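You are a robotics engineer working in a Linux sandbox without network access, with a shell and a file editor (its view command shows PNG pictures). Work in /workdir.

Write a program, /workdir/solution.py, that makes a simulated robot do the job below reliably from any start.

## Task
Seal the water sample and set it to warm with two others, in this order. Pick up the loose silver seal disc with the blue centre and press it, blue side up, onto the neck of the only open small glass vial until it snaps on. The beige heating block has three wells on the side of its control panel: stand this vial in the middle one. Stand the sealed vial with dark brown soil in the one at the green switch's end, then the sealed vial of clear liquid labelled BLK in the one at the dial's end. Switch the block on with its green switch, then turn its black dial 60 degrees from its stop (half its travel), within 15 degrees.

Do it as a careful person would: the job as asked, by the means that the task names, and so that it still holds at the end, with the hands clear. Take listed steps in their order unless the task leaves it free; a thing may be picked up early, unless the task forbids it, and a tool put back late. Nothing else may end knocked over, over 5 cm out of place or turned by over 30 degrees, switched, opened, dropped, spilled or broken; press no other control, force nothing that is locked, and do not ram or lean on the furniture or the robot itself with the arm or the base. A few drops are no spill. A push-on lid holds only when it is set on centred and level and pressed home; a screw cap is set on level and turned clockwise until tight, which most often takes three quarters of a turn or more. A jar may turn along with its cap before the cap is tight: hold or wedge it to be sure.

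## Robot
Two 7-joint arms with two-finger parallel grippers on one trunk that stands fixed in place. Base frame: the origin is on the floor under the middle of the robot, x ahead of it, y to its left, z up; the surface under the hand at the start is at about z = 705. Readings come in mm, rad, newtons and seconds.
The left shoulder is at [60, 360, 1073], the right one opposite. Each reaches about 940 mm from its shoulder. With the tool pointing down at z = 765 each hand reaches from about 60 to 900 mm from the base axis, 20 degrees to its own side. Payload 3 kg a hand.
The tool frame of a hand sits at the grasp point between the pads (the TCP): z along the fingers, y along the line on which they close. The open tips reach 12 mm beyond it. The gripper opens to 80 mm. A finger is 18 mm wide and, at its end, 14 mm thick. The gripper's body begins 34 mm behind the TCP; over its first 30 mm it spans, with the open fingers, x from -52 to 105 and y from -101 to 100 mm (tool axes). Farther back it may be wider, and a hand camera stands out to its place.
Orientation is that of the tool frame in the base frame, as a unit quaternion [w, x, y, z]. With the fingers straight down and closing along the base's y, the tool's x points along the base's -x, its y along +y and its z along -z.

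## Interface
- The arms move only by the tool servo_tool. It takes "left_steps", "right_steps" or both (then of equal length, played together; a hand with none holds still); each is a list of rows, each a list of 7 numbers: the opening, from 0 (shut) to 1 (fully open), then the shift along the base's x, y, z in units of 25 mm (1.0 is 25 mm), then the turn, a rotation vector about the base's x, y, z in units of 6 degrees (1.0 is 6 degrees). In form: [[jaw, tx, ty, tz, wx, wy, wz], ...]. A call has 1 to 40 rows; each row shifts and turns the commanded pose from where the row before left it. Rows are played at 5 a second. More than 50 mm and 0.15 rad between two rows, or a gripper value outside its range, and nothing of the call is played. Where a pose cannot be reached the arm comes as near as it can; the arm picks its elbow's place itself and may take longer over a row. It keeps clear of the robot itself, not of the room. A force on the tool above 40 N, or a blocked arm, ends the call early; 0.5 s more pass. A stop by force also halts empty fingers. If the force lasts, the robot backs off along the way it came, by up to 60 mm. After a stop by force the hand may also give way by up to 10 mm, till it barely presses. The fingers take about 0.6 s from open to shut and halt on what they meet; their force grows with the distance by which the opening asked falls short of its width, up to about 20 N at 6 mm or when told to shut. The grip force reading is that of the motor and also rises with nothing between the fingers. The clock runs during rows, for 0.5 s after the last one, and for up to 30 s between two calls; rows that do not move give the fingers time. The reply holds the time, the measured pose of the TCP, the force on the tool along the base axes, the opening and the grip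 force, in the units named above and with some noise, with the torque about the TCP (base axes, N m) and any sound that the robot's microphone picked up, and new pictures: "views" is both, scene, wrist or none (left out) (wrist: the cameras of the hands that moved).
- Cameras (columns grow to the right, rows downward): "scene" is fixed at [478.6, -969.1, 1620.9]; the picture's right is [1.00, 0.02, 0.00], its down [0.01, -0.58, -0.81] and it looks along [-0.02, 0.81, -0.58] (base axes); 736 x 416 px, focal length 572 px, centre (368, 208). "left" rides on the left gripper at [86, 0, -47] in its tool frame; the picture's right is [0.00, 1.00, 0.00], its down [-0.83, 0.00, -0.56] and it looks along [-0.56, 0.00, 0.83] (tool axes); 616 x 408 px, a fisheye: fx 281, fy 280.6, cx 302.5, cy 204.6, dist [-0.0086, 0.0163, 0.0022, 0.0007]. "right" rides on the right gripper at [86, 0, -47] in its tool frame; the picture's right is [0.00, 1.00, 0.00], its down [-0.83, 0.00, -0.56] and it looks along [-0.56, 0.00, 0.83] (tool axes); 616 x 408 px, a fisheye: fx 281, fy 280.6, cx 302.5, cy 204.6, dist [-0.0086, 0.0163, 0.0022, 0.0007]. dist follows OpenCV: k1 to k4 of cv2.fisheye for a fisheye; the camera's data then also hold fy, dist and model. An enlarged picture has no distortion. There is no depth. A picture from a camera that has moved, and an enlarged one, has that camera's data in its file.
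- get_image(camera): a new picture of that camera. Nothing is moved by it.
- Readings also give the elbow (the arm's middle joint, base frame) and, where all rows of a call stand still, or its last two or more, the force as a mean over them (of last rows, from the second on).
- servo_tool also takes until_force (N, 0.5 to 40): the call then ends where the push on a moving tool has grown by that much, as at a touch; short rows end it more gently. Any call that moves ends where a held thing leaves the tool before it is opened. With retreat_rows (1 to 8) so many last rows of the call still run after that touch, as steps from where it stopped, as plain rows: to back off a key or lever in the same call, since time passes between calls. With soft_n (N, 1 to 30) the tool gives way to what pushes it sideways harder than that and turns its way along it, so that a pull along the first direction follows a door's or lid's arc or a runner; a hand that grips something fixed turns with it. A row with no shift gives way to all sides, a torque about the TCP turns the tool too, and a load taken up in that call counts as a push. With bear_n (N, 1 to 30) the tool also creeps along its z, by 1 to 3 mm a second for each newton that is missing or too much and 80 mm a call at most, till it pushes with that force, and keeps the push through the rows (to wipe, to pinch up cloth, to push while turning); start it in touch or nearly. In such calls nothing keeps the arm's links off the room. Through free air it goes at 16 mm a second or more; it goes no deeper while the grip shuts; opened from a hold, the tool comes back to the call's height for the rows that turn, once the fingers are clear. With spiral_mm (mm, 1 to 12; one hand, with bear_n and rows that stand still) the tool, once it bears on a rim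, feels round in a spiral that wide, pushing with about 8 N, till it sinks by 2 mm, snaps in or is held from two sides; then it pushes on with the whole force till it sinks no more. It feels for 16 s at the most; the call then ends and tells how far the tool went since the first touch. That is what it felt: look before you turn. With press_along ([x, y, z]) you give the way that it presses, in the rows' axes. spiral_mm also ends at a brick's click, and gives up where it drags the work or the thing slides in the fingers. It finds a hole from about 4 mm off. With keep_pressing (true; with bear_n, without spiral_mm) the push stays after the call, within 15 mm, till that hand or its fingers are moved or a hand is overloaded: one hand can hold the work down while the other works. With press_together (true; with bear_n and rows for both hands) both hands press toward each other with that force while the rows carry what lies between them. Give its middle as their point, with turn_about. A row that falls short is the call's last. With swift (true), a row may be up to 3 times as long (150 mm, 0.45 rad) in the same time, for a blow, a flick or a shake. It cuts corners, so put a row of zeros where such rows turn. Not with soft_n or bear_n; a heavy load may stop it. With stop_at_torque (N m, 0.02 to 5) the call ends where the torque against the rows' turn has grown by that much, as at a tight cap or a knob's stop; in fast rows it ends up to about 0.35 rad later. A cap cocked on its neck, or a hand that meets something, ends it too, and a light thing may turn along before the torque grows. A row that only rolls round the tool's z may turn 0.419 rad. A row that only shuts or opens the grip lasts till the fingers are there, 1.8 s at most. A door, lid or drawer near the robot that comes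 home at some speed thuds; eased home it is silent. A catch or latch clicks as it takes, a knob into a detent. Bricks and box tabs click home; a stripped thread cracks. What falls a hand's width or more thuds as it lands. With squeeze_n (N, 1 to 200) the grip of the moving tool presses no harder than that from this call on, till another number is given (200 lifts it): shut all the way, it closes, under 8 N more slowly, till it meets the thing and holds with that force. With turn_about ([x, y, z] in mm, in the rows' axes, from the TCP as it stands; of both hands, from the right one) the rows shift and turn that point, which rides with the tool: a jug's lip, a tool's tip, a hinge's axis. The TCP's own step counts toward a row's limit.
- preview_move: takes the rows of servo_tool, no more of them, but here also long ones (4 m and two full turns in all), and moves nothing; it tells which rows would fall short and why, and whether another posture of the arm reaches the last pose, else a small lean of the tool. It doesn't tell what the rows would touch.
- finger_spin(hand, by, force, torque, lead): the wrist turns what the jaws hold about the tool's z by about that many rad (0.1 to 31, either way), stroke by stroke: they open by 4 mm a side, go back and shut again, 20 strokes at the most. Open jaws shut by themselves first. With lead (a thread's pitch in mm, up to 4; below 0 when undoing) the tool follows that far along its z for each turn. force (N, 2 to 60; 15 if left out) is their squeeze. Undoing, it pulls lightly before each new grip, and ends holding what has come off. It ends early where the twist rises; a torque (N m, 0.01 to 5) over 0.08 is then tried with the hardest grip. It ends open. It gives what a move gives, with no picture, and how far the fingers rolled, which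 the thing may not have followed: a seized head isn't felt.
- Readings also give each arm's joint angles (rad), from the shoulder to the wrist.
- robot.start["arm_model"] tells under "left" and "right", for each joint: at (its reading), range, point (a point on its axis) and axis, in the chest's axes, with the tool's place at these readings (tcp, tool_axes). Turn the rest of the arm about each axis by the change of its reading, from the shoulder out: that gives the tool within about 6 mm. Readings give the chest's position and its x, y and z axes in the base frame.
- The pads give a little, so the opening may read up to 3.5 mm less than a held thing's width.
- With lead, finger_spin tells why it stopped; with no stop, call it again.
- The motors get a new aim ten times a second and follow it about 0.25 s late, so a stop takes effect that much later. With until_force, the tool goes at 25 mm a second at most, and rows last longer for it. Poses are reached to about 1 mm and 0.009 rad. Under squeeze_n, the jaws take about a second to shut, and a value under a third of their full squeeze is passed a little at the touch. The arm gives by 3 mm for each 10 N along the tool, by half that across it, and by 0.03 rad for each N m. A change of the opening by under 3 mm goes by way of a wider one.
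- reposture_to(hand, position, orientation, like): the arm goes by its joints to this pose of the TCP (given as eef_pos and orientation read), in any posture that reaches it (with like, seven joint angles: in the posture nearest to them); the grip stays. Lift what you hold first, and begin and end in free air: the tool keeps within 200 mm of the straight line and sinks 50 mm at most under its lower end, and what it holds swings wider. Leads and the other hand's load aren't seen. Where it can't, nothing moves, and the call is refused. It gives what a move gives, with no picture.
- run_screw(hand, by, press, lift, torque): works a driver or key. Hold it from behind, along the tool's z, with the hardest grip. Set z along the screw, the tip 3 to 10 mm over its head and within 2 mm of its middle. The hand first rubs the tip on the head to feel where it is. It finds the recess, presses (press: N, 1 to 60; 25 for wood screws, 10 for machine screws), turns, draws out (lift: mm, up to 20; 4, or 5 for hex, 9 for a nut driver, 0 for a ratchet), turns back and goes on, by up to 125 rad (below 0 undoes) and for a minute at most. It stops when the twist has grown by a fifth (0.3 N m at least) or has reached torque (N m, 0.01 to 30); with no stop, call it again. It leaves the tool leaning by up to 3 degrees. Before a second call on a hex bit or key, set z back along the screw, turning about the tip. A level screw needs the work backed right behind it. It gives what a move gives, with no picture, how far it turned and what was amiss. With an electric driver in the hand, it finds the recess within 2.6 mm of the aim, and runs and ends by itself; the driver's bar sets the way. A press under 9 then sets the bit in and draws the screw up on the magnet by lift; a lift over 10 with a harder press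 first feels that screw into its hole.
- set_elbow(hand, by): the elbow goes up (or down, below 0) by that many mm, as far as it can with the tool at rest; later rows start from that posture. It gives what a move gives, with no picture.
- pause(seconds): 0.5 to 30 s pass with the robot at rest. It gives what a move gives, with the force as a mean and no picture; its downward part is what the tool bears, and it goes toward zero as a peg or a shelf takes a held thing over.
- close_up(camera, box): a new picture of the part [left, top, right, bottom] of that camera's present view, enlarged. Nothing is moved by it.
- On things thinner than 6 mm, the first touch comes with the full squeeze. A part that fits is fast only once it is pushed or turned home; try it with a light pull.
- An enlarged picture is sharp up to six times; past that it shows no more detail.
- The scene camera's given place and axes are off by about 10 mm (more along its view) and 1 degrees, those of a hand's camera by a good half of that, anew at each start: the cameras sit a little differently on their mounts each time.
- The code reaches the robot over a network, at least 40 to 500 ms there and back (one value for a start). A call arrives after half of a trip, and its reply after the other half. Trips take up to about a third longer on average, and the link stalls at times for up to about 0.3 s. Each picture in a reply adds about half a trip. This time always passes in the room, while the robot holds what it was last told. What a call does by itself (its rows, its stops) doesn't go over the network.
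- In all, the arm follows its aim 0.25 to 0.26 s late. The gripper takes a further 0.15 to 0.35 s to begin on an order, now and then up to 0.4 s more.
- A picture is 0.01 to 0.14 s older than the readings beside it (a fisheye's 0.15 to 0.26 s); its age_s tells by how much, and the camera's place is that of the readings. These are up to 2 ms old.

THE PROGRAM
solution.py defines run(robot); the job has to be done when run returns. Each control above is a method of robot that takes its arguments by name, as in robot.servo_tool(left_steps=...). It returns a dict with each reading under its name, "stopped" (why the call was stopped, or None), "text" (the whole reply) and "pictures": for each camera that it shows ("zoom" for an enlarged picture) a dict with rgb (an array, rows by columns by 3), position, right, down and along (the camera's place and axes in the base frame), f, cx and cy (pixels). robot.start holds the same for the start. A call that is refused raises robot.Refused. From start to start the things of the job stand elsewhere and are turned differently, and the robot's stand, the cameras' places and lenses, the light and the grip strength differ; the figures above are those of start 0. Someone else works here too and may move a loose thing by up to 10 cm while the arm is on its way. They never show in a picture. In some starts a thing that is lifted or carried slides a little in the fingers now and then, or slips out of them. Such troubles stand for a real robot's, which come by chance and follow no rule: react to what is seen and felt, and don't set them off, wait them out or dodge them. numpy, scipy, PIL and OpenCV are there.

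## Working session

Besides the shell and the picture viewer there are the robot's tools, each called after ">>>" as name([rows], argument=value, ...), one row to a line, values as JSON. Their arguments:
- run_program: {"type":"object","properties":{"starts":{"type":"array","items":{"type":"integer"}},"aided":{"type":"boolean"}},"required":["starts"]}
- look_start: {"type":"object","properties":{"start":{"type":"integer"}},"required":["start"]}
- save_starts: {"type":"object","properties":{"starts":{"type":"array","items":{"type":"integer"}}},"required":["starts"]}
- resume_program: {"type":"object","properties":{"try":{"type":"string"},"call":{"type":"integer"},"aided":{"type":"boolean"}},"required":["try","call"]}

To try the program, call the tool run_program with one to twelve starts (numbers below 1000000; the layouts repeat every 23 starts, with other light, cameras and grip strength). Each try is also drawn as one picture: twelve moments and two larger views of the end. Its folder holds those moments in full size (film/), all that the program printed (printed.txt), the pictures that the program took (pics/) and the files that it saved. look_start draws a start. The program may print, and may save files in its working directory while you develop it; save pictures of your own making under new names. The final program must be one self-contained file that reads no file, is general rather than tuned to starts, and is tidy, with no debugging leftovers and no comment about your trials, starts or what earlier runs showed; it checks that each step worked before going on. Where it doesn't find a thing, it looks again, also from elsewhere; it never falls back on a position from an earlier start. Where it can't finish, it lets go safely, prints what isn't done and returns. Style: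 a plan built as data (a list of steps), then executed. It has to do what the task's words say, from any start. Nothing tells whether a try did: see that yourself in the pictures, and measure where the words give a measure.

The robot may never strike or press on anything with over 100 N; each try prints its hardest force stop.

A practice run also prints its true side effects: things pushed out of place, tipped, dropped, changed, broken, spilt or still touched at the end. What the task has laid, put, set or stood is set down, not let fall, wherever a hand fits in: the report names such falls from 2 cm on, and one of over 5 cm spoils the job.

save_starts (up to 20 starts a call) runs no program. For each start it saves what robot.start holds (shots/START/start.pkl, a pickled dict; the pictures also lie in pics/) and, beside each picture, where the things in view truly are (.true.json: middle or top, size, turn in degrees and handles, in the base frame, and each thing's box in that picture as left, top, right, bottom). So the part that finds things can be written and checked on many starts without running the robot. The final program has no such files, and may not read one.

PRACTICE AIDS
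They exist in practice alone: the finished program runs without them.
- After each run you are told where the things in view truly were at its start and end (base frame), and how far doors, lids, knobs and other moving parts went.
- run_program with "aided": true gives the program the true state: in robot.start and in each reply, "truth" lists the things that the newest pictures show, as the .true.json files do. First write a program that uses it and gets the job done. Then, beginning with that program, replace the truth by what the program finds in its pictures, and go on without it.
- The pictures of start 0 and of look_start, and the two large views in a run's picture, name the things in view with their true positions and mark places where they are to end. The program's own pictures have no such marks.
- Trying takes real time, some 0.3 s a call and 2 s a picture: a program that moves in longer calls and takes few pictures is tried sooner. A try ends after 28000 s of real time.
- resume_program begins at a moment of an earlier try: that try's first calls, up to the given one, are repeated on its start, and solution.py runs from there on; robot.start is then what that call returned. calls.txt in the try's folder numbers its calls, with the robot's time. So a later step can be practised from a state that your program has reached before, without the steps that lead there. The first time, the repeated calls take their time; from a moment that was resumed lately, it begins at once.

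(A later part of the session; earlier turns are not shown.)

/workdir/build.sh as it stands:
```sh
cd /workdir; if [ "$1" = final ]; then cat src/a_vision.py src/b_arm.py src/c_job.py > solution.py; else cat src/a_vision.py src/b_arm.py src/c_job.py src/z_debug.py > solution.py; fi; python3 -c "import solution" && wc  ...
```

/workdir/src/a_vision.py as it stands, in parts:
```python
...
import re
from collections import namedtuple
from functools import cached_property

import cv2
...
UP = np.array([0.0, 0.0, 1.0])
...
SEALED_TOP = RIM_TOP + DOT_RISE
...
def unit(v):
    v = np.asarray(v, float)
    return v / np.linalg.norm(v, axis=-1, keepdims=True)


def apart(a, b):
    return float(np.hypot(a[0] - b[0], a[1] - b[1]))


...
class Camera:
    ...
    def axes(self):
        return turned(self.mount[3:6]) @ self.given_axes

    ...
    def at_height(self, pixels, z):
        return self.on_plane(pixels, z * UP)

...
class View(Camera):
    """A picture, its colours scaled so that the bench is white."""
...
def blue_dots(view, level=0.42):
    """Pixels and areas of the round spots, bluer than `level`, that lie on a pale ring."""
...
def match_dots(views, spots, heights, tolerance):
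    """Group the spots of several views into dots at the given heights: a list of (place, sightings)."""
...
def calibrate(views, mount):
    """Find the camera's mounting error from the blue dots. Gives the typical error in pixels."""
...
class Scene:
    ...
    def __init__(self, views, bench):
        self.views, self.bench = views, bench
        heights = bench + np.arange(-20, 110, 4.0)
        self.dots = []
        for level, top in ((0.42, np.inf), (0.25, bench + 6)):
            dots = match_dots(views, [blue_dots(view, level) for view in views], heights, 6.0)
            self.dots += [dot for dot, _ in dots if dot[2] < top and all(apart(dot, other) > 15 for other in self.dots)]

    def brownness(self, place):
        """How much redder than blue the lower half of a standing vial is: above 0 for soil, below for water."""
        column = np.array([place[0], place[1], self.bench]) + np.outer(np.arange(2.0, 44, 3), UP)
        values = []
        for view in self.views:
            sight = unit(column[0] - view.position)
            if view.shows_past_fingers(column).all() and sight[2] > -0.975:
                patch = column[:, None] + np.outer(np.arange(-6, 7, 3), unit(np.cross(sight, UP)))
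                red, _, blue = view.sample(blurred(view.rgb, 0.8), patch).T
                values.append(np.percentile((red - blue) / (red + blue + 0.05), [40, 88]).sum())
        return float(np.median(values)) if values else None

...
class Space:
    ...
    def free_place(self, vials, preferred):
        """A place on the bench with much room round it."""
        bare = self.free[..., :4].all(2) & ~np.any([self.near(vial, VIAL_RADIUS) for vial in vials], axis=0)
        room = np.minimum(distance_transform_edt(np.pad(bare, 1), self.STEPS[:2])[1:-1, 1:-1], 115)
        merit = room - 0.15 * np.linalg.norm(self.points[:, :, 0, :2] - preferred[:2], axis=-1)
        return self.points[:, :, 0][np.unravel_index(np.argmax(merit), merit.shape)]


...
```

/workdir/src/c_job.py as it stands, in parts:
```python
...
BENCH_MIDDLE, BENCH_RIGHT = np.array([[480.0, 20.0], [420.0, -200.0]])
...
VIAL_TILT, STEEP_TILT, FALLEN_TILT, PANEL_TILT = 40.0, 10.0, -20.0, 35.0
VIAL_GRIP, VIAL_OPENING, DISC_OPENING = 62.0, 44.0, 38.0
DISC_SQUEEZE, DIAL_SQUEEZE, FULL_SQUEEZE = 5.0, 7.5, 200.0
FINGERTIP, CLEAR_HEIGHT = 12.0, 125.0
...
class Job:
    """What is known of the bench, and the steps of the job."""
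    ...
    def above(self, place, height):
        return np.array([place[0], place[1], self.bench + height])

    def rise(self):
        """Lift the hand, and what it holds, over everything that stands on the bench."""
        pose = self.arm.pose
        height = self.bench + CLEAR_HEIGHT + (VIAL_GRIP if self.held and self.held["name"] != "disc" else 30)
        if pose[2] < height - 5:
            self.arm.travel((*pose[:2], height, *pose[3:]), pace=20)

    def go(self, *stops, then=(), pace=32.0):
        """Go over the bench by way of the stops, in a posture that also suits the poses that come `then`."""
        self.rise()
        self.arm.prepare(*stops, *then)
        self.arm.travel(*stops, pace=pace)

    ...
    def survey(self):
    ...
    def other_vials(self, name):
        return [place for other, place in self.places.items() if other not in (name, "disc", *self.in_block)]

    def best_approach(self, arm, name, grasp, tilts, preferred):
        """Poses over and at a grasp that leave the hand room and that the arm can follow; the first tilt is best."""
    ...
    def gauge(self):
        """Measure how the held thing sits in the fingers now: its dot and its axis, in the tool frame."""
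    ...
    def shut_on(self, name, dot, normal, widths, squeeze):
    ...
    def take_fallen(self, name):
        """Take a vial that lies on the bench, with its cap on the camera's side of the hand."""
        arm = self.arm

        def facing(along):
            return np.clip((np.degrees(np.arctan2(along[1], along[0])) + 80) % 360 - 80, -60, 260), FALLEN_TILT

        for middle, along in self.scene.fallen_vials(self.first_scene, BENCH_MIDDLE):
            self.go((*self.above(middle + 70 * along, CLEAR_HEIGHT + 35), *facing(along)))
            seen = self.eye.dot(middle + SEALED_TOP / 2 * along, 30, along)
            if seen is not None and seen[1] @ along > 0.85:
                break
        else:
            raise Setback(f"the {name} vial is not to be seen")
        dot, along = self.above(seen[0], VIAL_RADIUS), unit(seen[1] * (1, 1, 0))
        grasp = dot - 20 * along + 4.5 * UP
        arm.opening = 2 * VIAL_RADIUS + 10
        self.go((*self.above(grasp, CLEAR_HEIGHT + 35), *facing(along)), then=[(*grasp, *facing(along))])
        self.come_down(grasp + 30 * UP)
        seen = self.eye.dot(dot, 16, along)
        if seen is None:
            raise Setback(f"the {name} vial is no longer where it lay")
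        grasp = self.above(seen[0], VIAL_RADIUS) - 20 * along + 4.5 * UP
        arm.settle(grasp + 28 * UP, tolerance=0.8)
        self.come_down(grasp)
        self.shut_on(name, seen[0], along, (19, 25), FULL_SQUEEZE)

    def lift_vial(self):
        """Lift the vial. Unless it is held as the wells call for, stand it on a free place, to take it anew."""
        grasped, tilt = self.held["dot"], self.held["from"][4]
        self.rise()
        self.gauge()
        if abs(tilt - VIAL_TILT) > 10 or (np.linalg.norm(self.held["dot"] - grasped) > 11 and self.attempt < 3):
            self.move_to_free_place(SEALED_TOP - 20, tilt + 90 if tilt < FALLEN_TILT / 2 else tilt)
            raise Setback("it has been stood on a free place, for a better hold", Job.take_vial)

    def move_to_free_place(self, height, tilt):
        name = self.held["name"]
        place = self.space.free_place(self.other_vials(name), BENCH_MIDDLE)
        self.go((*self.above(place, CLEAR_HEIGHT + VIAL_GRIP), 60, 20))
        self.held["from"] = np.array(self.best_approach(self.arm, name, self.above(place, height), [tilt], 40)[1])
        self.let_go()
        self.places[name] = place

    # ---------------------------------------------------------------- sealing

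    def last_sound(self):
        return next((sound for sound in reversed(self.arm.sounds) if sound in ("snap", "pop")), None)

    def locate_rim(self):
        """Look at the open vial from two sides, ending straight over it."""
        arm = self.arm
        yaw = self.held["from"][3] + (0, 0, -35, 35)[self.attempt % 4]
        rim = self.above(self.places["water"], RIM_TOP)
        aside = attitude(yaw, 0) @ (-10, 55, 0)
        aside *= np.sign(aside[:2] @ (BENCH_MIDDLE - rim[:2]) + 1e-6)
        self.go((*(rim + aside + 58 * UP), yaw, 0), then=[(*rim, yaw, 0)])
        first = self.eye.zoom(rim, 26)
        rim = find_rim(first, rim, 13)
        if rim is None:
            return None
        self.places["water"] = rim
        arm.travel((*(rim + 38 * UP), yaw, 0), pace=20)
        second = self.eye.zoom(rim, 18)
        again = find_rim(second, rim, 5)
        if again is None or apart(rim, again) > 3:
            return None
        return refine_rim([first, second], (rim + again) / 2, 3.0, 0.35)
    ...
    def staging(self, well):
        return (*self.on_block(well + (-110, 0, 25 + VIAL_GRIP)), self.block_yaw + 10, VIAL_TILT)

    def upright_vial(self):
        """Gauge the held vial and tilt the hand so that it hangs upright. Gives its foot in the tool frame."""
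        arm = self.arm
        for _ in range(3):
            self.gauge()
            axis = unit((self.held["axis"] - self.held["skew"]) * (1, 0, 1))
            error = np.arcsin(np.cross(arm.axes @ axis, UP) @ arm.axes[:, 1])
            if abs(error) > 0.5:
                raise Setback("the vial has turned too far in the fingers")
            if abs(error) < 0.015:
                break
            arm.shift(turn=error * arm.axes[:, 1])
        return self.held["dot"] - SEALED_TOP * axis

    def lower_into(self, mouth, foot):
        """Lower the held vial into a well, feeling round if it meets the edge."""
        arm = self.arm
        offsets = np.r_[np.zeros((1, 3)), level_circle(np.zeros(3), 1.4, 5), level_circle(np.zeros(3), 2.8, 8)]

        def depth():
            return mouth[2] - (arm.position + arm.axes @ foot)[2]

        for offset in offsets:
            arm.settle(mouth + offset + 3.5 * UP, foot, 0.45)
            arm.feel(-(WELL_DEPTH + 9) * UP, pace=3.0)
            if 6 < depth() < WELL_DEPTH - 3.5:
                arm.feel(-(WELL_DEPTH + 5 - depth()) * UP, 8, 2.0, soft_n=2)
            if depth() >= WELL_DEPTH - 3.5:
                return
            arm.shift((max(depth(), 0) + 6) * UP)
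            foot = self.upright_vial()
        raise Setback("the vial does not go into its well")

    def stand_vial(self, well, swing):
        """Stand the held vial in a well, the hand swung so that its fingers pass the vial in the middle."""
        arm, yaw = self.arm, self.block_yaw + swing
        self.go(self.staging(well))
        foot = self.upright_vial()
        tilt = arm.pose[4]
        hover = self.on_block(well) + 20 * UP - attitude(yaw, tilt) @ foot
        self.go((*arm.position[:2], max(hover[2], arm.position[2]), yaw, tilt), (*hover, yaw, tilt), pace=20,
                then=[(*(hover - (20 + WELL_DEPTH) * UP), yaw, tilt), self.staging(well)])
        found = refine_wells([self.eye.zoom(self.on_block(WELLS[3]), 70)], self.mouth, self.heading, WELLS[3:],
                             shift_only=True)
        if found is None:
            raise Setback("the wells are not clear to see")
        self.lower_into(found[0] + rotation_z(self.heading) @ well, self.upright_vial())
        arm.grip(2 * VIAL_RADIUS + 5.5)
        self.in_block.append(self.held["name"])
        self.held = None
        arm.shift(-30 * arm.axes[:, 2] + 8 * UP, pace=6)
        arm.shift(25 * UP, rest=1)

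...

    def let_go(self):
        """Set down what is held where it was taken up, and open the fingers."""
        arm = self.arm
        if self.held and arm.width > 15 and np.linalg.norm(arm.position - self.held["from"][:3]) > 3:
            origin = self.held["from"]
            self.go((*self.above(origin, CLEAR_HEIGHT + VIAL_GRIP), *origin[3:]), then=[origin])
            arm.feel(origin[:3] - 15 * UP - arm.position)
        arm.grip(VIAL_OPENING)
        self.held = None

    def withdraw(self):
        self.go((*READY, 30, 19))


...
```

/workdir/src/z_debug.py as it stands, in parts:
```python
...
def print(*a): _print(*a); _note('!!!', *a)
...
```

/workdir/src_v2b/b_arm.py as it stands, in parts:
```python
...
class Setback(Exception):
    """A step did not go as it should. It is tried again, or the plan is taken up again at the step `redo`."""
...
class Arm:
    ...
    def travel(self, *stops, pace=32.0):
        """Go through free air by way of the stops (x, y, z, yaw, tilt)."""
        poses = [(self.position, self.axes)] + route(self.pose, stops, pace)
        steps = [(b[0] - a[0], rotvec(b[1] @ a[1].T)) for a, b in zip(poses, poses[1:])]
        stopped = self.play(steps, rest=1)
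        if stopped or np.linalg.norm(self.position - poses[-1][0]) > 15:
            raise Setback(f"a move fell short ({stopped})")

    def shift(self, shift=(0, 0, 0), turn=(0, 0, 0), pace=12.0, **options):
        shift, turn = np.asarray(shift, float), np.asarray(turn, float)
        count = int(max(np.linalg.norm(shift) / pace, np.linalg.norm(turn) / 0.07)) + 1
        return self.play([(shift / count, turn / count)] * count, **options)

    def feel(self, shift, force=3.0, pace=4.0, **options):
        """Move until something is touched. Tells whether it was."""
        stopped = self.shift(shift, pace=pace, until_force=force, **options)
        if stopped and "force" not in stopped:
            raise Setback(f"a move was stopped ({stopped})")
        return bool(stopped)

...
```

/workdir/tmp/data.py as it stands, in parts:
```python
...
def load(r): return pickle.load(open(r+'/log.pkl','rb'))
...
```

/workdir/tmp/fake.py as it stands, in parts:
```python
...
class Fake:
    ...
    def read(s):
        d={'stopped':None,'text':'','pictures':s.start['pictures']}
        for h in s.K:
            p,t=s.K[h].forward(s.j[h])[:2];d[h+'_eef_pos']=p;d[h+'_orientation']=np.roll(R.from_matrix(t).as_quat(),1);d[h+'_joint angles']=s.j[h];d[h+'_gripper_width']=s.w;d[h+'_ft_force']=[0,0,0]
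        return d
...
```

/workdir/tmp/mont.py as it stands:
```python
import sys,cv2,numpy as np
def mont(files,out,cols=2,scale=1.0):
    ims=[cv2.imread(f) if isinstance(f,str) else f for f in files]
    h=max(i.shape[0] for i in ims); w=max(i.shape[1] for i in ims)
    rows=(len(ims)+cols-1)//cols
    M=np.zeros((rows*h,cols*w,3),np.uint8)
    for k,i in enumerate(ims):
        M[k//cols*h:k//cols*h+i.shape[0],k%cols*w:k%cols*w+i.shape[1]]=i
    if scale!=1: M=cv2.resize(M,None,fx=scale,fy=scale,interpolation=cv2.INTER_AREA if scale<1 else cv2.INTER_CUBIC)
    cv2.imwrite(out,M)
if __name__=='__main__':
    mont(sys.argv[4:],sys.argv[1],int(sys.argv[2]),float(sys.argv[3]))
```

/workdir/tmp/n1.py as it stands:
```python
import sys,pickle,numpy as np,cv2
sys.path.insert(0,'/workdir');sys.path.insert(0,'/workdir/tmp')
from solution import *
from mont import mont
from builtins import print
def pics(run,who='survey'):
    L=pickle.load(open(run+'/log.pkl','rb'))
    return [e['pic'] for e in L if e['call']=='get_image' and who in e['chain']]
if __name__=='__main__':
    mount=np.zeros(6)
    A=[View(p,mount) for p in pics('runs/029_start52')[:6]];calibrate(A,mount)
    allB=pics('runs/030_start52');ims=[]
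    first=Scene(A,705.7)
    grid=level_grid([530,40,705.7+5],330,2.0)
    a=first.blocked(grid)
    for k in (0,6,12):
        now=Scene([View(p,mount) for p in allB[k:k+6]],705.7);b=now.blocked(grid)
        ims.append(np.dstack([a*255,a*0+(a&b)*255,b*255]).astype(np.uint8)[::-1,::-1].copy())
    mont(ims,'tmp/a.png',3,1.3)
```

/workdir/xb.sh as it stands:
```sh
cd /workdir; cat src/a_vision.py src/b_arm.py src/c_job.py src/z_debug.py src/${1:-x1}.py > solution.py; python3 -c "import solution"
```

View /workdir/tmp/a.png

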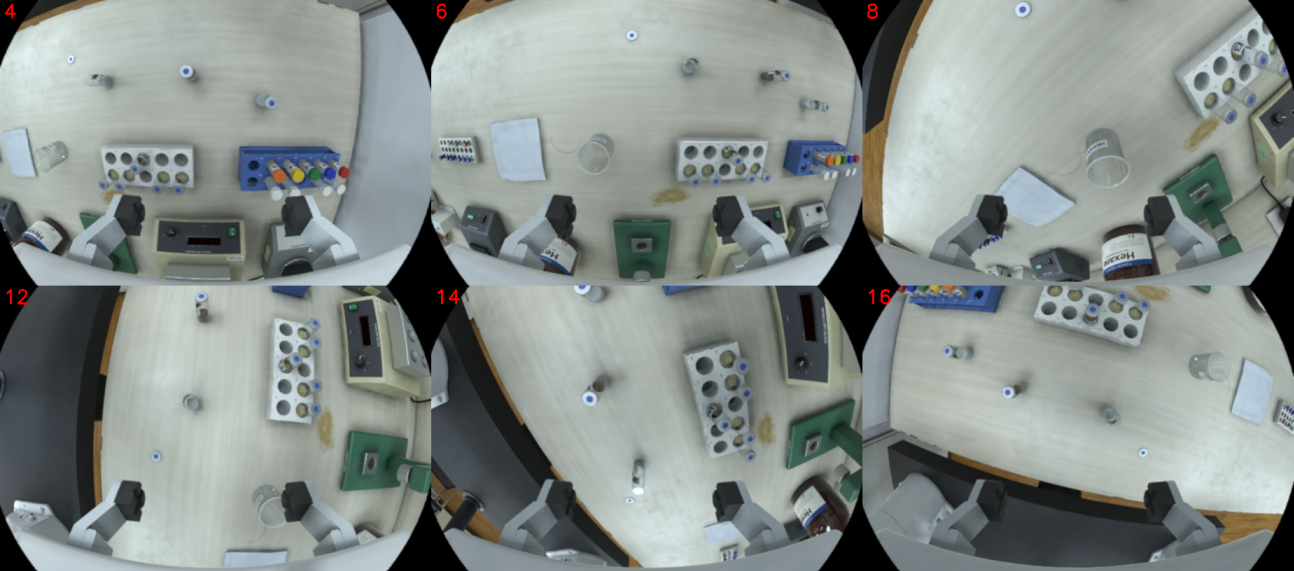

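```bash
cd /workdir; cat > tmp/n9.py <<'E'
from n1 import *
np.set_printoptions(precision=1,suppress=True)
run='runs/037_start3'
L=pickle.load(open(run+'/log.pkl','rb'));G=[e for e in L if e['call']=='get_image']
for k in (0,6):
    mount=np.zeros(6);V=[View(e['pic'],mount) for e in G[k:k+6]];print(calibrate(V,mount),mount[:3],np.degrees(mount[3:]))
    for v,e in zip(V,G[k:]):
        print(e['n'],[(p.round(),v.at_height(p,706.2),a) for p,a in blue_dots(v) if apart(v.at_height(p,706.2),(320,-120))<110], [t['middle'] for t in e['reply'].get('truth',[]) if 'crimp cap' in t['name']] if 0 else '')
t=G[1]['reply'].get('truth');print(type(t), str(t)[:300])
for e in G[:14]:
    print(e['n'],[x.get('middle') for x in e['reply'].get('truth',[]) if 'crimp cap' in str(x)])
E
python3 tmp/n9.py
```

```text
0.09131182038707664 [-1.6  2.7 -5.3] [ 0.6 -0.2  0.5]
4 [] 
6 [(array([286.,  50.]), array([ 320.1, -120.3,  706.2]), 10.0)] 
8 [(array([228.,  13.]), array([ 321.2, -120.8,  706.2]), 48.0)] 
12 [(array([223., 244.]), array([ 320.8, -120.2,  706.2]), 17.0)] 
14 [] 
16 [(array([401., 238.]), array([ 321.1, -120.4,  706.2]), 7.0)] 
0.07071584215458415 [-1.1  2.7 -4.9] [ 0.5 -0.2  0.5]
18 [] 
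20 [(array([266.,  78.]), array([ 321.1, -120.9,  706.2]), 15.0)] 
22 [(array([236.,  63.]), array([ 320.9, -120.5,  706.2]), 47.0)] 
25 [(array([249., 264.]), array([ 320.7, -120.3,  706.2]), 16.0)] 
28 [] 
31 [] 
<class 'list'> [{'name': 'uncrimped water vial', 'centre': [380.0, -20.0, 742.0], 'size': [23.0, 23.0, 75.0], 'yaw': -90.0, 'tilt': 0, 'foot_top_z': [705.0, 780.0]}, {'name': 'middle front block well', 'top': [781.0, 160.0, 791.0], 'size': [26.0, 26.0], 'yaw': -90.0}, {'name': 'uncrimped soil vial', 'centre': [380
4 [None]
6 []
8 [None]
12 [None, None]
14 [None]
16 [None, None]
18 [None]
20 [None, None]
22 [None, None]
25 [None, None]
28 [None]
31 [None, None]
33 []
45 [None, None]
```

```bash
cd /workdir; python3 - <<'E'
p='src/a_vision.py';s=open(p).read()
old=s[s.index('        self.dots = []\n        for level'):s.index('    def brownness')]
new='''        vivid, dull = (match_dots(views, [blue_dots(view, level) for view in views], heights, 6.0)
                       for level in (0.42, 0.25))
        self.dots = []
        for dot, _ in sorted(vivid + [pair for pair in dull if pair[0][2] < bench + 6], key=lambda pair: -len(pair[1])):
            if all(np.linalg.norm(dot - other) > 20 for other in self.dots):
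                self.dots.append(dot)

'''
s=s.replace(old,new);open(p,'w').write(s)

p='src/c_job.py';s=open(p).read()
old=s[s.index('    def lift_vial('):s.index('    # ---------------------------------------------------------------- sealing')]
new='''    def lift_vial(self):
        """Lift the vial. Unless it is held as the wells call for, stand it on a free place, to take it anew."""
        self.rise()
        tilt, foot = self.gauge_vial()
        grip = np.linalg.norm(foot)
        if abs(tilt - VIAL_TILT) > 18 or abs(grip - VIAL_GRIP) > 10:
            self.move_to_free_place(grip, tilt)
            raise Setback("it has been stood on a free place, for a better hold", Job.take_vial)

    def gauge_vial(self):
        """The hand's tilt at which the held vial is upright, and the vial's foot in the tool frame."""
        self.gauge()
        axis = unit((self.held["axis"] - self.held["skew"]) * (1, 0, 1))
        return np.degrees(np.arctan2(axis[0], -axis[2])), self.held["dot"] - SEALED_TOP * axis

    def upright_vial(self):
        """Tilt the hand so that the held vial hangs upright. Gives its foot in the tool frame."""
        for _ in range(3):
            tilt, foot = self.gauge_vial()
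            error = np.radians(tilt - self.arm.pose[4])
            if abs(error) > 0.5:
                raise Setback("the vial has turned too far in the fingers")
            if abs(error) < 0.015:
                break
            self.arm.shift(turn=error * self.arm.axes[:, 1])
        return foot

    def move_to_free_place(self, height, tilt):
        name = self.held["name"]
        place = self.space.free_place(self.other_vials(name), BENCH_MIDDLE)
        self.go((*self.above(place, CLEAR_HEIGHT + VIAL_GRIP + 10), 60, 20))
        self.held["from"] = np.array(self.best_approach(self.arm, name, self.above(place, height), [tilt], 40)[1])
        self.let_go()
        self.places[name] = place

    def let_go(self):
        """Set down what is held at the pose noted for it, and open the fingers."""
        arm = self.arm
        if self.held and arm.width > 15 and np.linalg.norm(arm.position - self.held["from"][:3]) > 3:
            pose = self.held["from"]
            self.go((*self.above(pose, CLEAR_HEIGHT + VIAL_GRIP), *pose[3:]), then=[pose])
            if self.held["name"] != "disc":
                arm.travel((*(pose[:3] + 25 * UP), *pose[3:]), pace=15)
                with suppress(Setback):
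                    self.upright_vial()
            arm.feel(pose[:3] - 15 * UP - arm.position)
        arm.grip(VIAL_OPENING)
        self.held = None

'''
s=s.replace(old,new)
old=s[s.index('    def upright_vial(self):\n        """Gauge the held'):s.index('    def lower_into')]
s=s.replace(old,'')
i=s.index('    def let_go(self):\n        """Set down what is held where');s=s[:i]+s[s.index('    def withdraw'):]
s=s.replace('''        self.go(self.staging(well))
        foot = self.upright_vial()
''','''        self.go(self.staging(well))
        self.lift_vial()
        foot = self.upright_vial()
''')
s=s.replace('''        self.shut_on(name, seen[0], along, (19, 25), FULL_SQUEEZE)
''','''        self.shut_on(name, seen[0], along, (19, 25), FULL_SQUEEZE)
        self.held["skew"] = np.zeros(3)
''')
open(p,'w').write(s)
p='src/a_vision.py';s=open(p).read()
s=s.replace("from collections import namedtuple\n","from collections import namedtuple\nfrom contextlib import suppress\n");open(p,'w').write(s)
E
sh build.sh
cat > tmp/n10.py <<'E'
from n1 import *
import glob,types
from multiprocessing import Pool
def one(run):
    try: L=pickle.load(open(run+'/log.pkl','rb'))
    except Exception: return run,'no log'
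    G=[e for e in L if e['call']=='get_image']
    if len(G)<6 or 'survey' not in G[5]['chain']: return run,'old'
    st=pickle.load(open('shots/0/start.pkl','rb'));job=Job(types.SimpleNamespace(start=st));mount=job.eye.mount
    job.views_from=lambda poses:[View(e['pic'],mount) for e in G[:6]]
    try: job.survey()
    except Setback as e: return run[5:],str(e)
    d=job.places['disc'];w=job.places['water']
    return run[5:],'bench %.1f disc z %.1f off %s soil %s'%(job.bench,d[2]-job.bench,(d-w)[:2].round(),(job.places['soil']-w)[:2].round())
with Pool(4) as P:
    for r in P.map(one,sorted(glob.glob('runs/02[679]_start*')+glob.glob('runs/03[137]_start*'))): print(*r)
E
python3 tmp/n10.py
```

```text
1470 solution.py
026_start26 bench 705.3 disc z -1.1 off [ -58. -101.] soil [  3. 169.]
026_start28 bench 703.3 disc z 2.2 off [ -58. -102.] soil [  2. 168.]
026_start31 bench 705.8 disc z -0.6 off [ -62. -101.] soil [ -2. 169.]
026_start33 bench 704.9 disc z 0.7 off [ -59. -104.] soil [  1. 167.]
027_start34 bench 704.3 disc z 0.7 off [ -56. -100.] soil [  4. 171.]
027_start35 bench 704.1 disc z -0.3 off [ -57. -101.] soil [  3. 170.]
027_start36 bench 705.4 disc z 0.5 off [ -57. -101.] soil [  3. 169.]
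027_start37 bench 704.2 disc z 0.4 off [ -61. -100.] soil [ -1. 170.]
027_start38 bench 705.2 disc z 1.4 off [ -57. -102.] soil [  3. 168.]
027_start39 bench 704.6 disc z -0.4 off [ -57. -100.] soil [  3. 170.]
027_start40 bench 704.8 disc z -0.4 off [ -57. -105.] soil [  3. 166.]
027_start41 bench 704.8 disc z 1.0 off [ -58. -100.] soil [  2. 170.]
029_start42 bench 705.1 disc z -0.1 off [-57. -99.] soil [  3. 171.]
029_start43 bench 704.9 disc z -0.1 off [ -57. -101.] soil [  3. 169.]
029_start44 bench 704.4 disc z 0.6 off [ -60. -101.] soil [  0. 169.]
029_start45 bench 704.9 disc z 0.4 off [ -58. -101.] soil [  2. 169.]
029_start46 bench 704.9 disc z 1.0 off [ -61. -100.] soil [ -2. 170.]
029_start47 bench 705.5 disc z 0.3 off [ -55. -100.] soil [  5. 170.]
029_start48 bench 705.9 disc z -0.8 off [ -56. -101.] soil [  4. 170.]
029_start49 bench 704.0 disc z 1.0 off [ -57. -101.] soil [  3. 170.]
029_start50 bench 705.1 disc z 1.8 off [ -57. -102.] soil [  3. 168.]
029_start51 bench 701.8 disc z 1.0 off [ -57. -104.] soil [  3. 167.]
029_start52 bench 705.8 disc z -1.8 off [ -58. -103.] soil [  3. 168.]
029_start53 bench 706.6 disc z 0.4 off [ -58. -100.] soil [  2. 171.]
031_start0 bench 704.5 disc z 0.2 off [ -59. -103.] soil [  1. 167.]
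031_start1 bench 705.0 disc z 1.5 off [ -59. -100.] soil [  1. 170.]
031_start2 bench 703.9 disc z 0.0 off [ -59. -100.] soil [  1. 170.]
033_start0 bench 705.8 disc z 0.7 off [ -59. -100.] soil [  1. 170.]
037_start3 bench 705.1 disc z 0.5 off [-58. -99.] soil [  3. 171.]
037_start4 bench 704.6 disc z 0.7 off [ -57. -103.] soil [  3. 167.]
037_start7 bench 705.1 disc z 1.1 off [ -57. -101.] soil [  3. 169.]
```

```bash
cd /workdir; sh xb.sh x4
```

```text
(no output)
```

>>> run_program(starts=[3,9,12,15], aided=true)

```text
start 3: the program ran to its end; ended at 312 s after 229 calls; force stops 0; side effects: hs open was dropped, not set down; hs open b was dropped, not set down; picture: runs/038_start3/film.png
truly, at the start (base frame, mm): uncrimped water vial middle [380.0, -20.0, 742.0], turned -90.0 degrees; middle front block well top [781.0, 160.0, 791.0], turned -90.0 degrees; uncrimped soil vial middle [380.0, 150.0, 742.0], turned -90.0 degrees; left front block well top [781.0, 202.0, 791.0], turned -90.0 degrees; blank headspace vial middle [425.0, 277.0, 743.0], turned -160.0 degrees; right front block well top [781.0, 118.0, 791.0], turned -90.0 degrees; heating block switch middle [694.0, 232.0, 747.0], turned to -7.0 degrees (shut -7.0, open 7.0); block temperature dial middle [692.0, 100.0, 752.0], turned to 0.0 degrees (shut 0.0, open 120.0); crimper lever middle [811.0, -128.0, 1029.0], turned to -0.0 degrees (shut 0.0, open 60.0); yellow tube cap middle [534.0, 324.0, 803.0], turned -84.0 degrees; dispenser plunger middle [820.0, -330.0, 1007.0], slid to -0.0 (shut 0.0, open 28.0); orange-capped sample tube middle [534.0, 292.0, 759.0], turned -100.0 degrees; yellow-capped sample tube middle [534.0, 324.0, 757.0], turned -84.0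 degrees; green-capped sample tube middle [534.0, 356.0, 759.0], turned -71.0 degrees; empty tube middle [566.0, 292.0, 759.0], turned -96.0 degrees; empty tube middle [566.0, 324.0, 759.0], turned -76.0 degrees
truly, at the end (base frame, mm): uncrimped water vial middle [780.0, 159.0, 828.0], turned -118.0 degrees; middle front block well top [781.0, 160.0, 791.0], turned -90.0 degrees; uncrimped soil vial middle [782.0, 202.0, 828.0], turned -147.0 degrees; left front block well top [781.0, 202.0, 791.0], turned -90.0 degrees; blank headspace vial middle [783.0, 118.0, 829.0], turned 170.0 degrees; right front block well top [781.0, 118.0, 791.0], turned -90.0 degrees; heating block switch middle [694.0, 232.0, 747.0], turned to -7.0 degrees (shut -7.0, open 7.0); block temperature dial middle [692.0, 100.0, 752.0], turned to 0.0 degrees (shut 0.0, open 120.0); crimped oil vial middle [532.0, 60.0, 747.0], turned -104.0 degrees; headspace vial middle [568.0, 132.0, 747.0], turned -105.0 degrees; headspace vial middle [568.0, 96.0, 747.0], turned -68.0 degrees; yellow tube cap middle [534.0, 324.0, 803.0], turned -84.0 degrees; headspace vial middle [568.0, 24.0, 747.0], turned -94.0 degrees; orange-capped sample tube middle [534.0, 292.0, 759.0], turned -100.0 degrees; headspace rack middle [550.0, 60.0, 722.0], turned -90.0 degrees; empty tube middle [566.0, 292.0, 759.0], turned -96.0 degrees
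truly, parts that move: heating block switch turns from -7 (shut) to 7 (open) degrees: -7 at the start, -7 to -7 on the way, -7 at the end; block temperature dial turns from 0 (shut) to 120 (open) degrees: 0 at the start, 0 to 0 on the way, 0 at the end; crimper lever turns from 0 (shut) to 60 (open) degrees: -0 at the start, -0 to -0 on the way, -0 at the end; dispenser plunger slides from 0 (shut) to 28 (open) mm: -0 at the start, -0 to -0 on the way, -0 at the end; crimper jaw slides from 0 (shut) to 27 (open) mm: -0 at the start, -0 to -0 on the way, -0 at the end
stand the water vial in the middle well: TEST drop water lying=False at [471.3  35.  893. ]
stand the soil vial in the well at the switch's end: TEST drop soil lying=False at [384.4 150.8 892.1]
stand the BLK vial in the well at the dial's end: TEST drop blank lying=False at [638.8 177.2 892.2]

start 9: the program ran to its end; ended at 648 s after 339 calls; force stops 0; side effects: none; picture: runs/038_start9/film.png
truly, at the start (base frame, mm): uncrimped water vial middle [430.0, -120.0, 742.0], turned -90.0 degrees; middle front block well top [831.0, 60.0, 791.0], turned -90.0 degrees; uncrimped soil vial middle [430.0, 50.0, 742.0], turned -90.0 degrees; left front block well top [831.0, 102.0, 791.0], turned -90.0 degrees; blank headspace vial middle [394.0, 85.0, 743.0], turned -95.0 degrees; right front block well top [831.0, 18.0, 791.0], turned -90.0 degrees; heating block switch middle [744.0, 132.0, 747.0], turned to -7.0 degrees (shut -7.0, open 7.0); block temperature dial middle [742.0, 0.0, 752.0], turned to 0.0 degrees (shut 0.0, open 120.0); crimper lever middle [861.0, -228.0, 1029.0], turned to -0.0 degrees (shut 0.0, open 60.0); crimper jaw middle [810.0, -200.0, 838.0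], slid to -0.0 (shut 0.0, open 27.0); yellow tube cap middle [584.0, 224.0, 803.0], turned -84.0 degrees; dispenser plunger middle [870.0, -430.0, 1007.0], slid to -0.0 (shut 0.0, open 28.0); solvent beaker middle [580.0, -280.0, 741.0], turned -90.0 degrees; headspace vial middle [618.0, -112.0, 747.0], turned -107.0 degrees; headspace vial middle [618.0, -76.0, 747.0], turned -94.0 degrees; empty tube middle [616.0, 224.0, 759.0], turned -76.0 degrees
truly, at the end (base frame, mm): uncrimped water vial middle [831.0, 61.0, 828.0], turned -125.0 degrees; middle front block well top [831.0, 60.0, 791.0], turned -90.0 degrees; uncrimped soil vial middle [498.0, 58.0, 716.0], turned -48.0 degrees; left front block well top [831.0, 102.0, 791.0], turned -90.0 degrees; blank headspace vial middle [394.0, 85.0, 743.0], turned -95.0 degrees; right front block well top [831.0, 18.0, 791.0], turned -90.0 degrees; heating block switch middle [744.0, 132.0, 747.0], turned to -7.0 degrees (shut -7.0, open 7.0); block temperature dial middle [742.0, 0.0, 752.0], turned to 0.0 degrees (shut 0.0, open 120.0); yellow tube cap middle [586.0, 225.0, 803.0], turned -84.0 degrees; orange-capped sample tube middle [586.0, 193.0, 759.0], turned -100.0 degrees; yellow-capped sample tube middle [586.0, 225.0, 757.0], turned -84.0 degrees; empty tube middle [618.0, 193.0, 759.0], turned -96.0 degrees; green-capped sample tube middle [585.0, 257.0, 759.0], turned -71.0 degrees; empty tube middle [618.0, 225.0, 759.0], turned -76.0 degrees; crimp cap middle [528.0, 84.0, 716.0], turned -48.0 degrees; blue-capped sample tube middle [585.0, 289.0, 759.0], turned -108.0 degrees
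truly, parts that move: heating block switch turns from -7 (shut) to 7 (open) degrees: -7 at the start, -7 to -7 on the way, -7 at the end; block temperature dial turns from 0 (shut) to 120 (open) degrees: 0 at the start, 0 to 0 on the way, 0 at the end; crimper lever turns from 0 (shut) to 60 (open) degrees: -0 at the start, -0 to -0 on the way, -0 at the end; crimper jaw slides from 0 (shut) to 27 (open) mm: -0 at the start, -0 to -0 on the way, -0 at the end; dispenser plunger slides from 0 (shut) to 28 (open) mm: -0 at the start, -0 to -0 on the way, -0 at the end; vortex speed dial turns from 0 (shut) to 120 (open) degrees: 0 at the start, 0 to 0 on the way, 0 at the end
stand the water vial in the middle well: TEST drop water lying=False at [729.7  63.8 892.2]
stand the soil vial in the well at the switch's end: TEST drop soil lying=True at [456.4  37.9 842.8]
pick up the soil vial: the hand met something on its way down
pick up the soil vial: the hand met something on its way down
pick up the soil vial: the hand met something on its way down
pick up the soil vial: the hand met something on its way down
pick up the soil vial: the hand met something on its way down
pick up the soil vial: the hand met something on its way down
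pick up the soil vial: the hand met something on its way down
Not done: pick up the soil vial; lift the soil vial; stand the soil vial in the well at the switch's end; check the well at the switch's end; pick up the BLK vial; lift the BLK vial; stand the BLK vial in the well at the dial's end; check the well at the dial's end; take the hand clear

start 12: the program ran to its end; ended at 354 s after 183 calls; force stops 0; side effects: none; picture: runs/038_start12/film.png
truly, at the start (base frame, mm): uncrimped water vial middle [480.0, -120.0, 742.0], turned -90.0 degrees; middle front block well top [881.0, 60.0, 791.0], turned -90.0 degrees; uncrimped soil vial middle [480.0, 50.0, 742.0], turned -90.0 degrees; left front block well top [881.0, 102.0, 791.0], turned -90.0 degrees; blank headspace vial middle [444.0, 264.0, 743.0], turned -122.0 degrees; right front block well top [881.0, 18.0, 791.0], turned -90.0 degrees; heating block switch middle [794.0, 132.0, 747.0], turned to -7.0 degrees (shut -7.0, open 7.0); block temperature dial middle [792.0, 0.0, 752.0], turned to 0.0 degrees (shut 0.0, open 120.0); yellow tube cap middle [634.0, 224.0, 803.0], turned -84.0 degrees; blue-capped sample tube middle [634.0, 288.0, 759.0], turned -108.0 degrees; red-capped sample tube middle [634.0, 320.0, 759.0], turned -108.0 degrees; green-capped sample tube middle [634.0, 256.0, 759.0], turned -71.0 degrees; empty tube middle [666.0, 288.0, 759.0], turned -100.0 degrees; empty tube middle [666.0, 320.0, 759.0], turned -87.0 degrees; yellow-capped sample tube middle [634.0, 224.0, 757.0], turned -84.0 degrees; empty tube middle [666.0, 224.0, 759.0], turned -76.0 degrees
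truly, at the end (base frame, mm): uncrimped water vial middle [648.0, -17.0, 776.0], turned -107.0 degrees; middle front block well top [881.0, 60.0, 791.0], turned -90.0 degrees; uncrimped soil vial middle [480.0, 50.0, 742.0], turned -90.0 degrees; left front block well top [881.0, 102.0, 791.0], turned -90.0 degrees; blank headspace vial middle [444.0, 264.0, 743.0], turned -122.0 degrees; right front block well top [881.0, 18.0, 791.0], turned -90.0 degrees; heating block switch middle [794.0, 132.0, 747.0], turned to -7.0 degrees (shut -7.0, open 7.0); block temperature dial middle [792.0, 0.0, 752.0], turned to 0.0 degrees (shut 0.0, open 120.0); crimp cap middle [480.0, 50.0, 782.0], turned -90.0 degrees; yellow tube cap middle [634.0, 224.0, 803.0], turned -84.0 degrees; crimp cap middle [648.0, -18.0, 817.0], turned -106.0 degrees; orange-capped sample tube middle [634.0, 192.0, 759.0], turned -100.0 degrees; yellow-capped sample tube middle [634.0, 224.0, 757.0], turned -84.0 degrees; empty tube middle [666.0, 192.0, 759.0], turned -96.0 degrees; green-capped sample tube middle [634.0, 256.0, 759.0], turned -71.0 degrees; empty tube middle [666.0, 224.0, 759.0], turned -76.0 degrees
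truly, parts that move: heating block switch turns from -7 (shut) to 7 (open) degrees: -7 at the start, -7 to -7 on the way, -7 at the end; block temperature dial turns from 0 (shut) to 120 (open) degrees: 0 at the start, 0 to 0 on the way, 0 at the end; crimper jaw slides from 0 (shut) to 27 (open) mm: -0 at the start, -0 to -0 on the way, -0 at the end
stand the water vial in the middle well: TEST drop water lying=False at [673.5  -2.  891.8]
pick up the water vial: the water vial is not to be seen
pick up the water vial: a move fell short (None)
pick up the water vial: the water vial is not to be seen
pick up the water vial: the water vial is not to be seen
pick up the water vial: the water vial is not to be seen
pick up the water vial: it found no way there; nothing moved
pick up the water vial: a move fell short (None)
Not done: pick up the water vial; lift the water vial; stand the water vial in the middle well; check the middle well; pick up the soil vial; lift the soil vial; stand the soil vial in the well at the switch's end; check the well at the switch's end; pick up the BLK vial; lift the BLK vial; stand the BLK vial in the well at the dial's end; check the well at the dial's end; take the hand clear

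start 15: the program ran to its end; ended at 738 s after 445 calls; force stops 4, the hardest at 40 N; side effects: none; picture: runs/038_start15/film.png
truly, at the start (base frame, mm): uncrimped water vial middle [480.0, -120.0, 742.0], turned -90.0 degrees; middle front block well top [881.0, 60.0, 791.0], turned -90.0 degrees; uncrimped soil vial middle [480.0, 50.0, 742.0], turned -90.0 degrees; left front block well top [881.0, 102.0, 791.0], turned -90.0 degrees; blank headspace vial middle [478.0, 265.0, 743.0], turned 11.0 degrees; right front block well top [881.0, 18.0, 791.0], turned -90.0 degrees; heating block switch middle [794.0, 132.0, 747.0], turned to -7.0 degrees (shut -7.0, open 7.0); block temperature dial middle [792.0, 0.0, 752.0], turned to 0.0 degrees (shut 0.0, open 120.0); yellow tube cap middle [634.0, 224.0, 803.0], turned -84.0 degrees; solvent beaker middle [630.0, -280.0, 741.0], turned -90.0 degrees; headspace vial middle [668.0, -112.0, 747.0], turned -107.0 degrees; headspace vial middle [668.0, -76.0, 747.0], turned -94.0 degrees; crimped oil vial middle [632.0, -40.0, 747.0], turned -104.0 degrees; green-capped sample tube middle [634.0, 256.0, 759.0], turned -71.0 degrees; crimp cap middle [420.0, -220.0, 706.0], turned -90.0 degrees; empty tube middle [666.0, 224.0, 759.0], turned -76.0 degrees
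truly, at the end (base frame, mm): uncrimped water vial middle [879.0, 60.0, 828.0], turned -15.0 degrees; middle front block well top [881.0, 60.0, 791.0], turned -90.0 degrees; uncrimped soil vial middle [880.0, 102.0, 828.0], turned -160.0 degrees; left front block well top [881.0, 102.0, 791.0], turned -90.0 degrees; blank headspace vial middle [415.0, 310.0, 716.0], turned 64.0 degrees; right front block well top [881.0, 18.0, 791.0], turned -90.0 degrees; heating block switch middle [794.0, 132.0, 747.0], turned to -7.0 degrees (shut -7.0, open 7.0); block temperature dial middle [792.0, 0.0, 752.0], turned to 0.0 degrees (shut 0.0, open 120.0); yellow tube cap middle [634.0, 224.0, 803.0], turned -84.0 degrees; orange-capped sample tube middle [634.0, 192.0, 759.0], turned -100.0 degrees; yellow-capped sample tube middle [634.0, 224.0, 757.0], turned -84.0 degrees; empty tube middle [666.0, 192.0, 759.0], turned -96.0 degrees; green-capped sample tube middle [634.0, 256.0, 759.0], turned -71.0 degrees; empty tube middle [666.0, 224.0, 759.0], turned -76.0 degrees; blue-capped sample tube middle [634.0, 288.0, 759.0], turned -108.0 degrees; headspace vial middle [668.0, 32.0, 747.0], turned -105.0 degrees
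truly, parts that move: heating block switch turns from -7 (shut) to 7 (open) degrees: -7 at the start, -7 to -7 on the way, -7 at the end; block temperature dial turns from 0 (shut) to 120 (open) degrees: 0 at the start, 0 to 0 on the way, 0 at the end; crimper jaw slides from 0 (shut) to 27 (open) mm: -0 at the start, -0 to -0 on the way, -0 at the end
stand the water vial in the middle well: TEST drop water lying=True at [ 482.5 -128.7  841.5]
lift the water vial: it has been stood on a free place, for a better hold
stand the soil vial in the well at the switch's end: TEST drop soil lying=True at [475.4  60.8 840.6]
lift the soil vial: it has been stood on a free place, for a better hold
stand the BLK vial in the well at the dial's end: TEST drop blank lying=True at [461.2 286.2 842.1]
pick up the BLK vial: a move fell short (stopped in row 3 (left hand): the force on the tool passed its limit at 40 N (the readings are from after the stop); the commanded pose is now the measured one)
pick up the BLK vial: a move fell short (None)
pick up the BLK vial: a move fell short (stopped in row 3 (left hand): the force on the tool passed its limit at 40 N (the readings are from after the stop); the commanded pose is now the measured one)
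pick up the BLK vial: a move fell short (stopped in row 3 (left hand): the force on the tool passed its limit at 40 N (the readings are from after the stop); the commanded pose is now the measured one)
pick up the BLK vial: a move fell short (stopped in row 2 (left hand): the force on the tool passed its limit at 40 N (the readings are from after the stop); the commanded pose is now the measured one)
pick up the BLK vial: a move fell short (None)
pick up the BLK vial: a move fell short (None)
Not done: pick up the BLK vial; lift the BLK vial; stand the BLK vial in the well at the dial's end; check the well at the dial's end; take the hand clear
```

```bash
cd /workdir; for d in runs/0[012]*_start*; do if [ -s $d/printed.txt ]; then echo "$d: $(head -c 330 $d/printed.txt | tr '\n' '|')"; fi; done | tail -22 | cut -c1-300
```

```text
runs/013_start4: seal the water vial: the disc is not to be seen in the fingers|seal the water vial: the open vial is not where it was|seal the water vial: the disc is not to be seen in the fingers|seal the water vial: the disc is not to be seen in the fingers|
runs/014_start25: seal the water vial: the disc did not snap on|seal the water vial: the disc is not to be seen|seal the water vial: the disc is not to be seen|seal the water vial: the disc is not to be seen|seal the water vial: a move fell short (stopped in row 8 (left hand): the arm was blocked (f
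runs/014_start26: stand the BLK vial at the dial's end: the arm cannot take the blank where it is|stand the BLK vial at the dial's end: the arm cannot take the blank where it is|stand the BLK vial at the dial's end: the arm cannot take the blank where it is|stand the BLK vial at the dial's end: the 
runs/014_start28: seal the water vial: the disc did not snap on|seal the water vial: the disc is not to be seen|seal the water vial: the disc is not to be seen|seal the water vial: the disc is not to be seen|seal the water vial: a move fell short (stopped in row 7 (left hand): the arm was blocked; t
runs/014_start29: stand the soil vial at the switch's end: a move fell short (stopped in row 7 (left hand): the arm was blocked (forearm on something outside); the commanded pose is now the measured one)|stand the soil vial at the switch's end: a move fell short (stopped in row 8 (left hand): the ar
runs/014_start31: seal the water vial: the disc did not snap on|seal the water vial: the disc is not to be seen|seal the water vial: the disc is not to be seen|seal the water vial: the disc is not to be seen|seal the water vial: a move fell short (stopped in row 8 (left hand): the arm was blocked (f
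runs/014_start33: seal the water vial: the disc did not snap on|seal the water vial: the disc is not to be seen|seal the water vial: the disc is not to be seen|seal the water vial: the disc is not to be seen|seal the water vial: a move fell short (stopped in row 5 (left hand): the arm was blocked (f
runs/015_start28: [ 480.5 -121.7  781. ] [ 478.1 -118.3  814.4]|touch [ 480.6 -122.7  795.4] [-0.7 -0.5  1.1] []|0 [ 481.6 -123.2  795.5] [-0.3  0.2  1.6] []|1 [ 481.6 -122.2  795.1] [-0.6 -0.4  2.6] []|2 [ 481.6 -122.6  795. ] [-1.5 -0.1  4.3] []|3 [ 481.6 -122.6  795. ] [-0.5 -0.2  4.1] []|4 [ 481
runs/016_start31: [429.7 -72.2 781. ] [427.9 -70.1 813.7]|touch [429.5 -71.8 796.3] [0.  0.2 1.3] []|0 [429.6 -71.9 796.2] [0.5 0.4 2.1] []|1 [429.  -71.9 796.1] [ 1.1 -0.6  4.8] []|2 [429.6 -71.8 795.2] [-0.2  0.1  5.6] ['heard: snap']|up [428.4 -71.  803.6] [ 0.9 -0.3  0.5] []|end [429.  -70.9 818
runs/017_start28: start [ 480.9 -122.7  791.2] [-0.5 -0.1 -0.2] 38.7 []|grip [ 481.  -122.7  791.3] [-0.6  0.2  0.6] 19.4 ['heard: pop']|up [ 479.9 -120.7  792.8] [-0.1 -0.6  0. ] 19.4 ['heard: snap']|
runs/018_start33: start [ 431.2 -124.1  789.9] [ 0.2 -0.5  1. ] 37.6 []|grip [ 431.2 -124.1  790. ] [0.  0.  0.4] 19.4 []|up [ 430.  -121.7  793.9] [ 0.4 -0.6 -0.1] 19.4 []|
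runs/019_start28: touch [ 480.5 -120.   793.4] [-0.7  0.7  1.1] 19.3 [] stopped in row 6 (left hand): the force on the tool changed by as much as was asked; the commanded pose now lies on the row's line, as far along as the tool got|press [ 481.1 -121.3  792.1] [-0.7  1.4  7.8] 19.3 [] None|open [ 4
runs/020_start33: touch [ 430.9 -122.   792.7] [ 0.2 -0.3  1.1] 19.8 [] stopped in row 7 (left hand): the force on the tool changed by as much as was asked; the commanded pose now lies on the row's line, as far along as the tool got|press [ 430.6 -121.9  792.2] [-0.2 -0.4  6.3] 19.6 [] None|open [ 4
runs/021_start31: touch [427.6 -70.7 793.3] [ 0.6 -0.2  1.4] 20.0 [] stopped in row 6 (left hand): the force on the tool changed by as much as was asked; the commanded pose now lies on the row's line, as far along as the tool got|press [427.3 -71.2 791.7] [-0.1  0.5  6.8] 19.8 [] None|open [427.3 -7
runs/022_start25: touch [429.4 -70.  793.4] [ 0.3 -0.1  1.6] 19.6 [] stopped in row 8 (left hand): the force on the tool changed by as much as was asked; the commanded pose now lies on the row's line, as far along as the tool got|press [430.1 -70.  792.1] [-0.6  0.6  7.1] 19.6 ['heard: snap'] None|o
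runs/023_start25: (0, 0) set [0.1 0.2 2. ] 1.9  released [-0.   0.1  1.8] [-0.8  0.1]  held [ 0.5  1.2 10.6]|   regrip 19.8  |(0, 2) set [-0.3  1.3  2. ] 0.2  released [-0.8  1.4  1.5] [-1.1 -0.1]  held [-0.1  1.   9.7]|   regrip 19.9  |(0, -2) set [-0.1 -1.5  1.6] 0.1  released [-1.   0.6 -0.1] [-0
runs/024_start25: 20.2|(0, 0) set [-0.4 -0.3  2. ] 0.7  released [-0.4 -0.5  1.8] [-1.1 -0.1]  held [ 0.3  1.2 10.7]|   regrip 20.1  |(0, 2) set [0.1 0.9 1.8] -0.5  released [-0.7 -0.5  1.4] [-0.7 -0. ]  held [-1.   1.  10.4]|   regrip 20.2  |(0, -2) set [ 0.4 -1.6  1.6] 0.3  released [ 0.5 -1.6  1.
runs/025_start26: pick up the BLK vial: a move fell short (None)|pick up the BLK vial: a move fell short (None)|pick up the BLK vial: a move fell short (None)|pick up the BLK vial: a move fell short (None)|pick up the BLK vial: a move fell short (None)|pick up the BLK vial: a move fell short (None)|
runs/026_start28: set the disc on the open vial: a move fell short (stopped in row 10 (left hand): the held thing left the tool; the commanded pose is now the measured one)|set the disc on the open vial: it has left the fingers|
runs/026_start31: stand the soil vial in the well at the switch's end: a move fell short (stopped in row 8 (left hand): the held thing left the tool; the commanded pose is now the measured one)|stand the soil vial in the well at the switch's end: it has left the fingers|turn the dial by 60 degrees: 
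runs/028_start34: shut35 c (c) c (c) !cw1 (c) c (!c) c (c) c (c) c (!c) c (!c) c (c) c (!c) !c (c)|one35 c (c) c (c) c (c) c (c) c (c) c (c) c (c) c (c) c (c) c (c) c (c)|shut35low c (-) c (c) c (c) - (-) - (-) c (c) - (-) c (-) c (c) - (-) !c (c)|shut25 !c (c) c (c) !c (-) - (c) c (c) c (c) !c (-) 
runs/029_start52: set the disc on the open vial: a move fell short (stopped in row 8 (left hand): the held thing left the tool; the commanded pose is now the measured one)|set the disc on the open vial: a move fell short (stopped in row 5 (left hand): the held thing left the tool; the commanded pose
```

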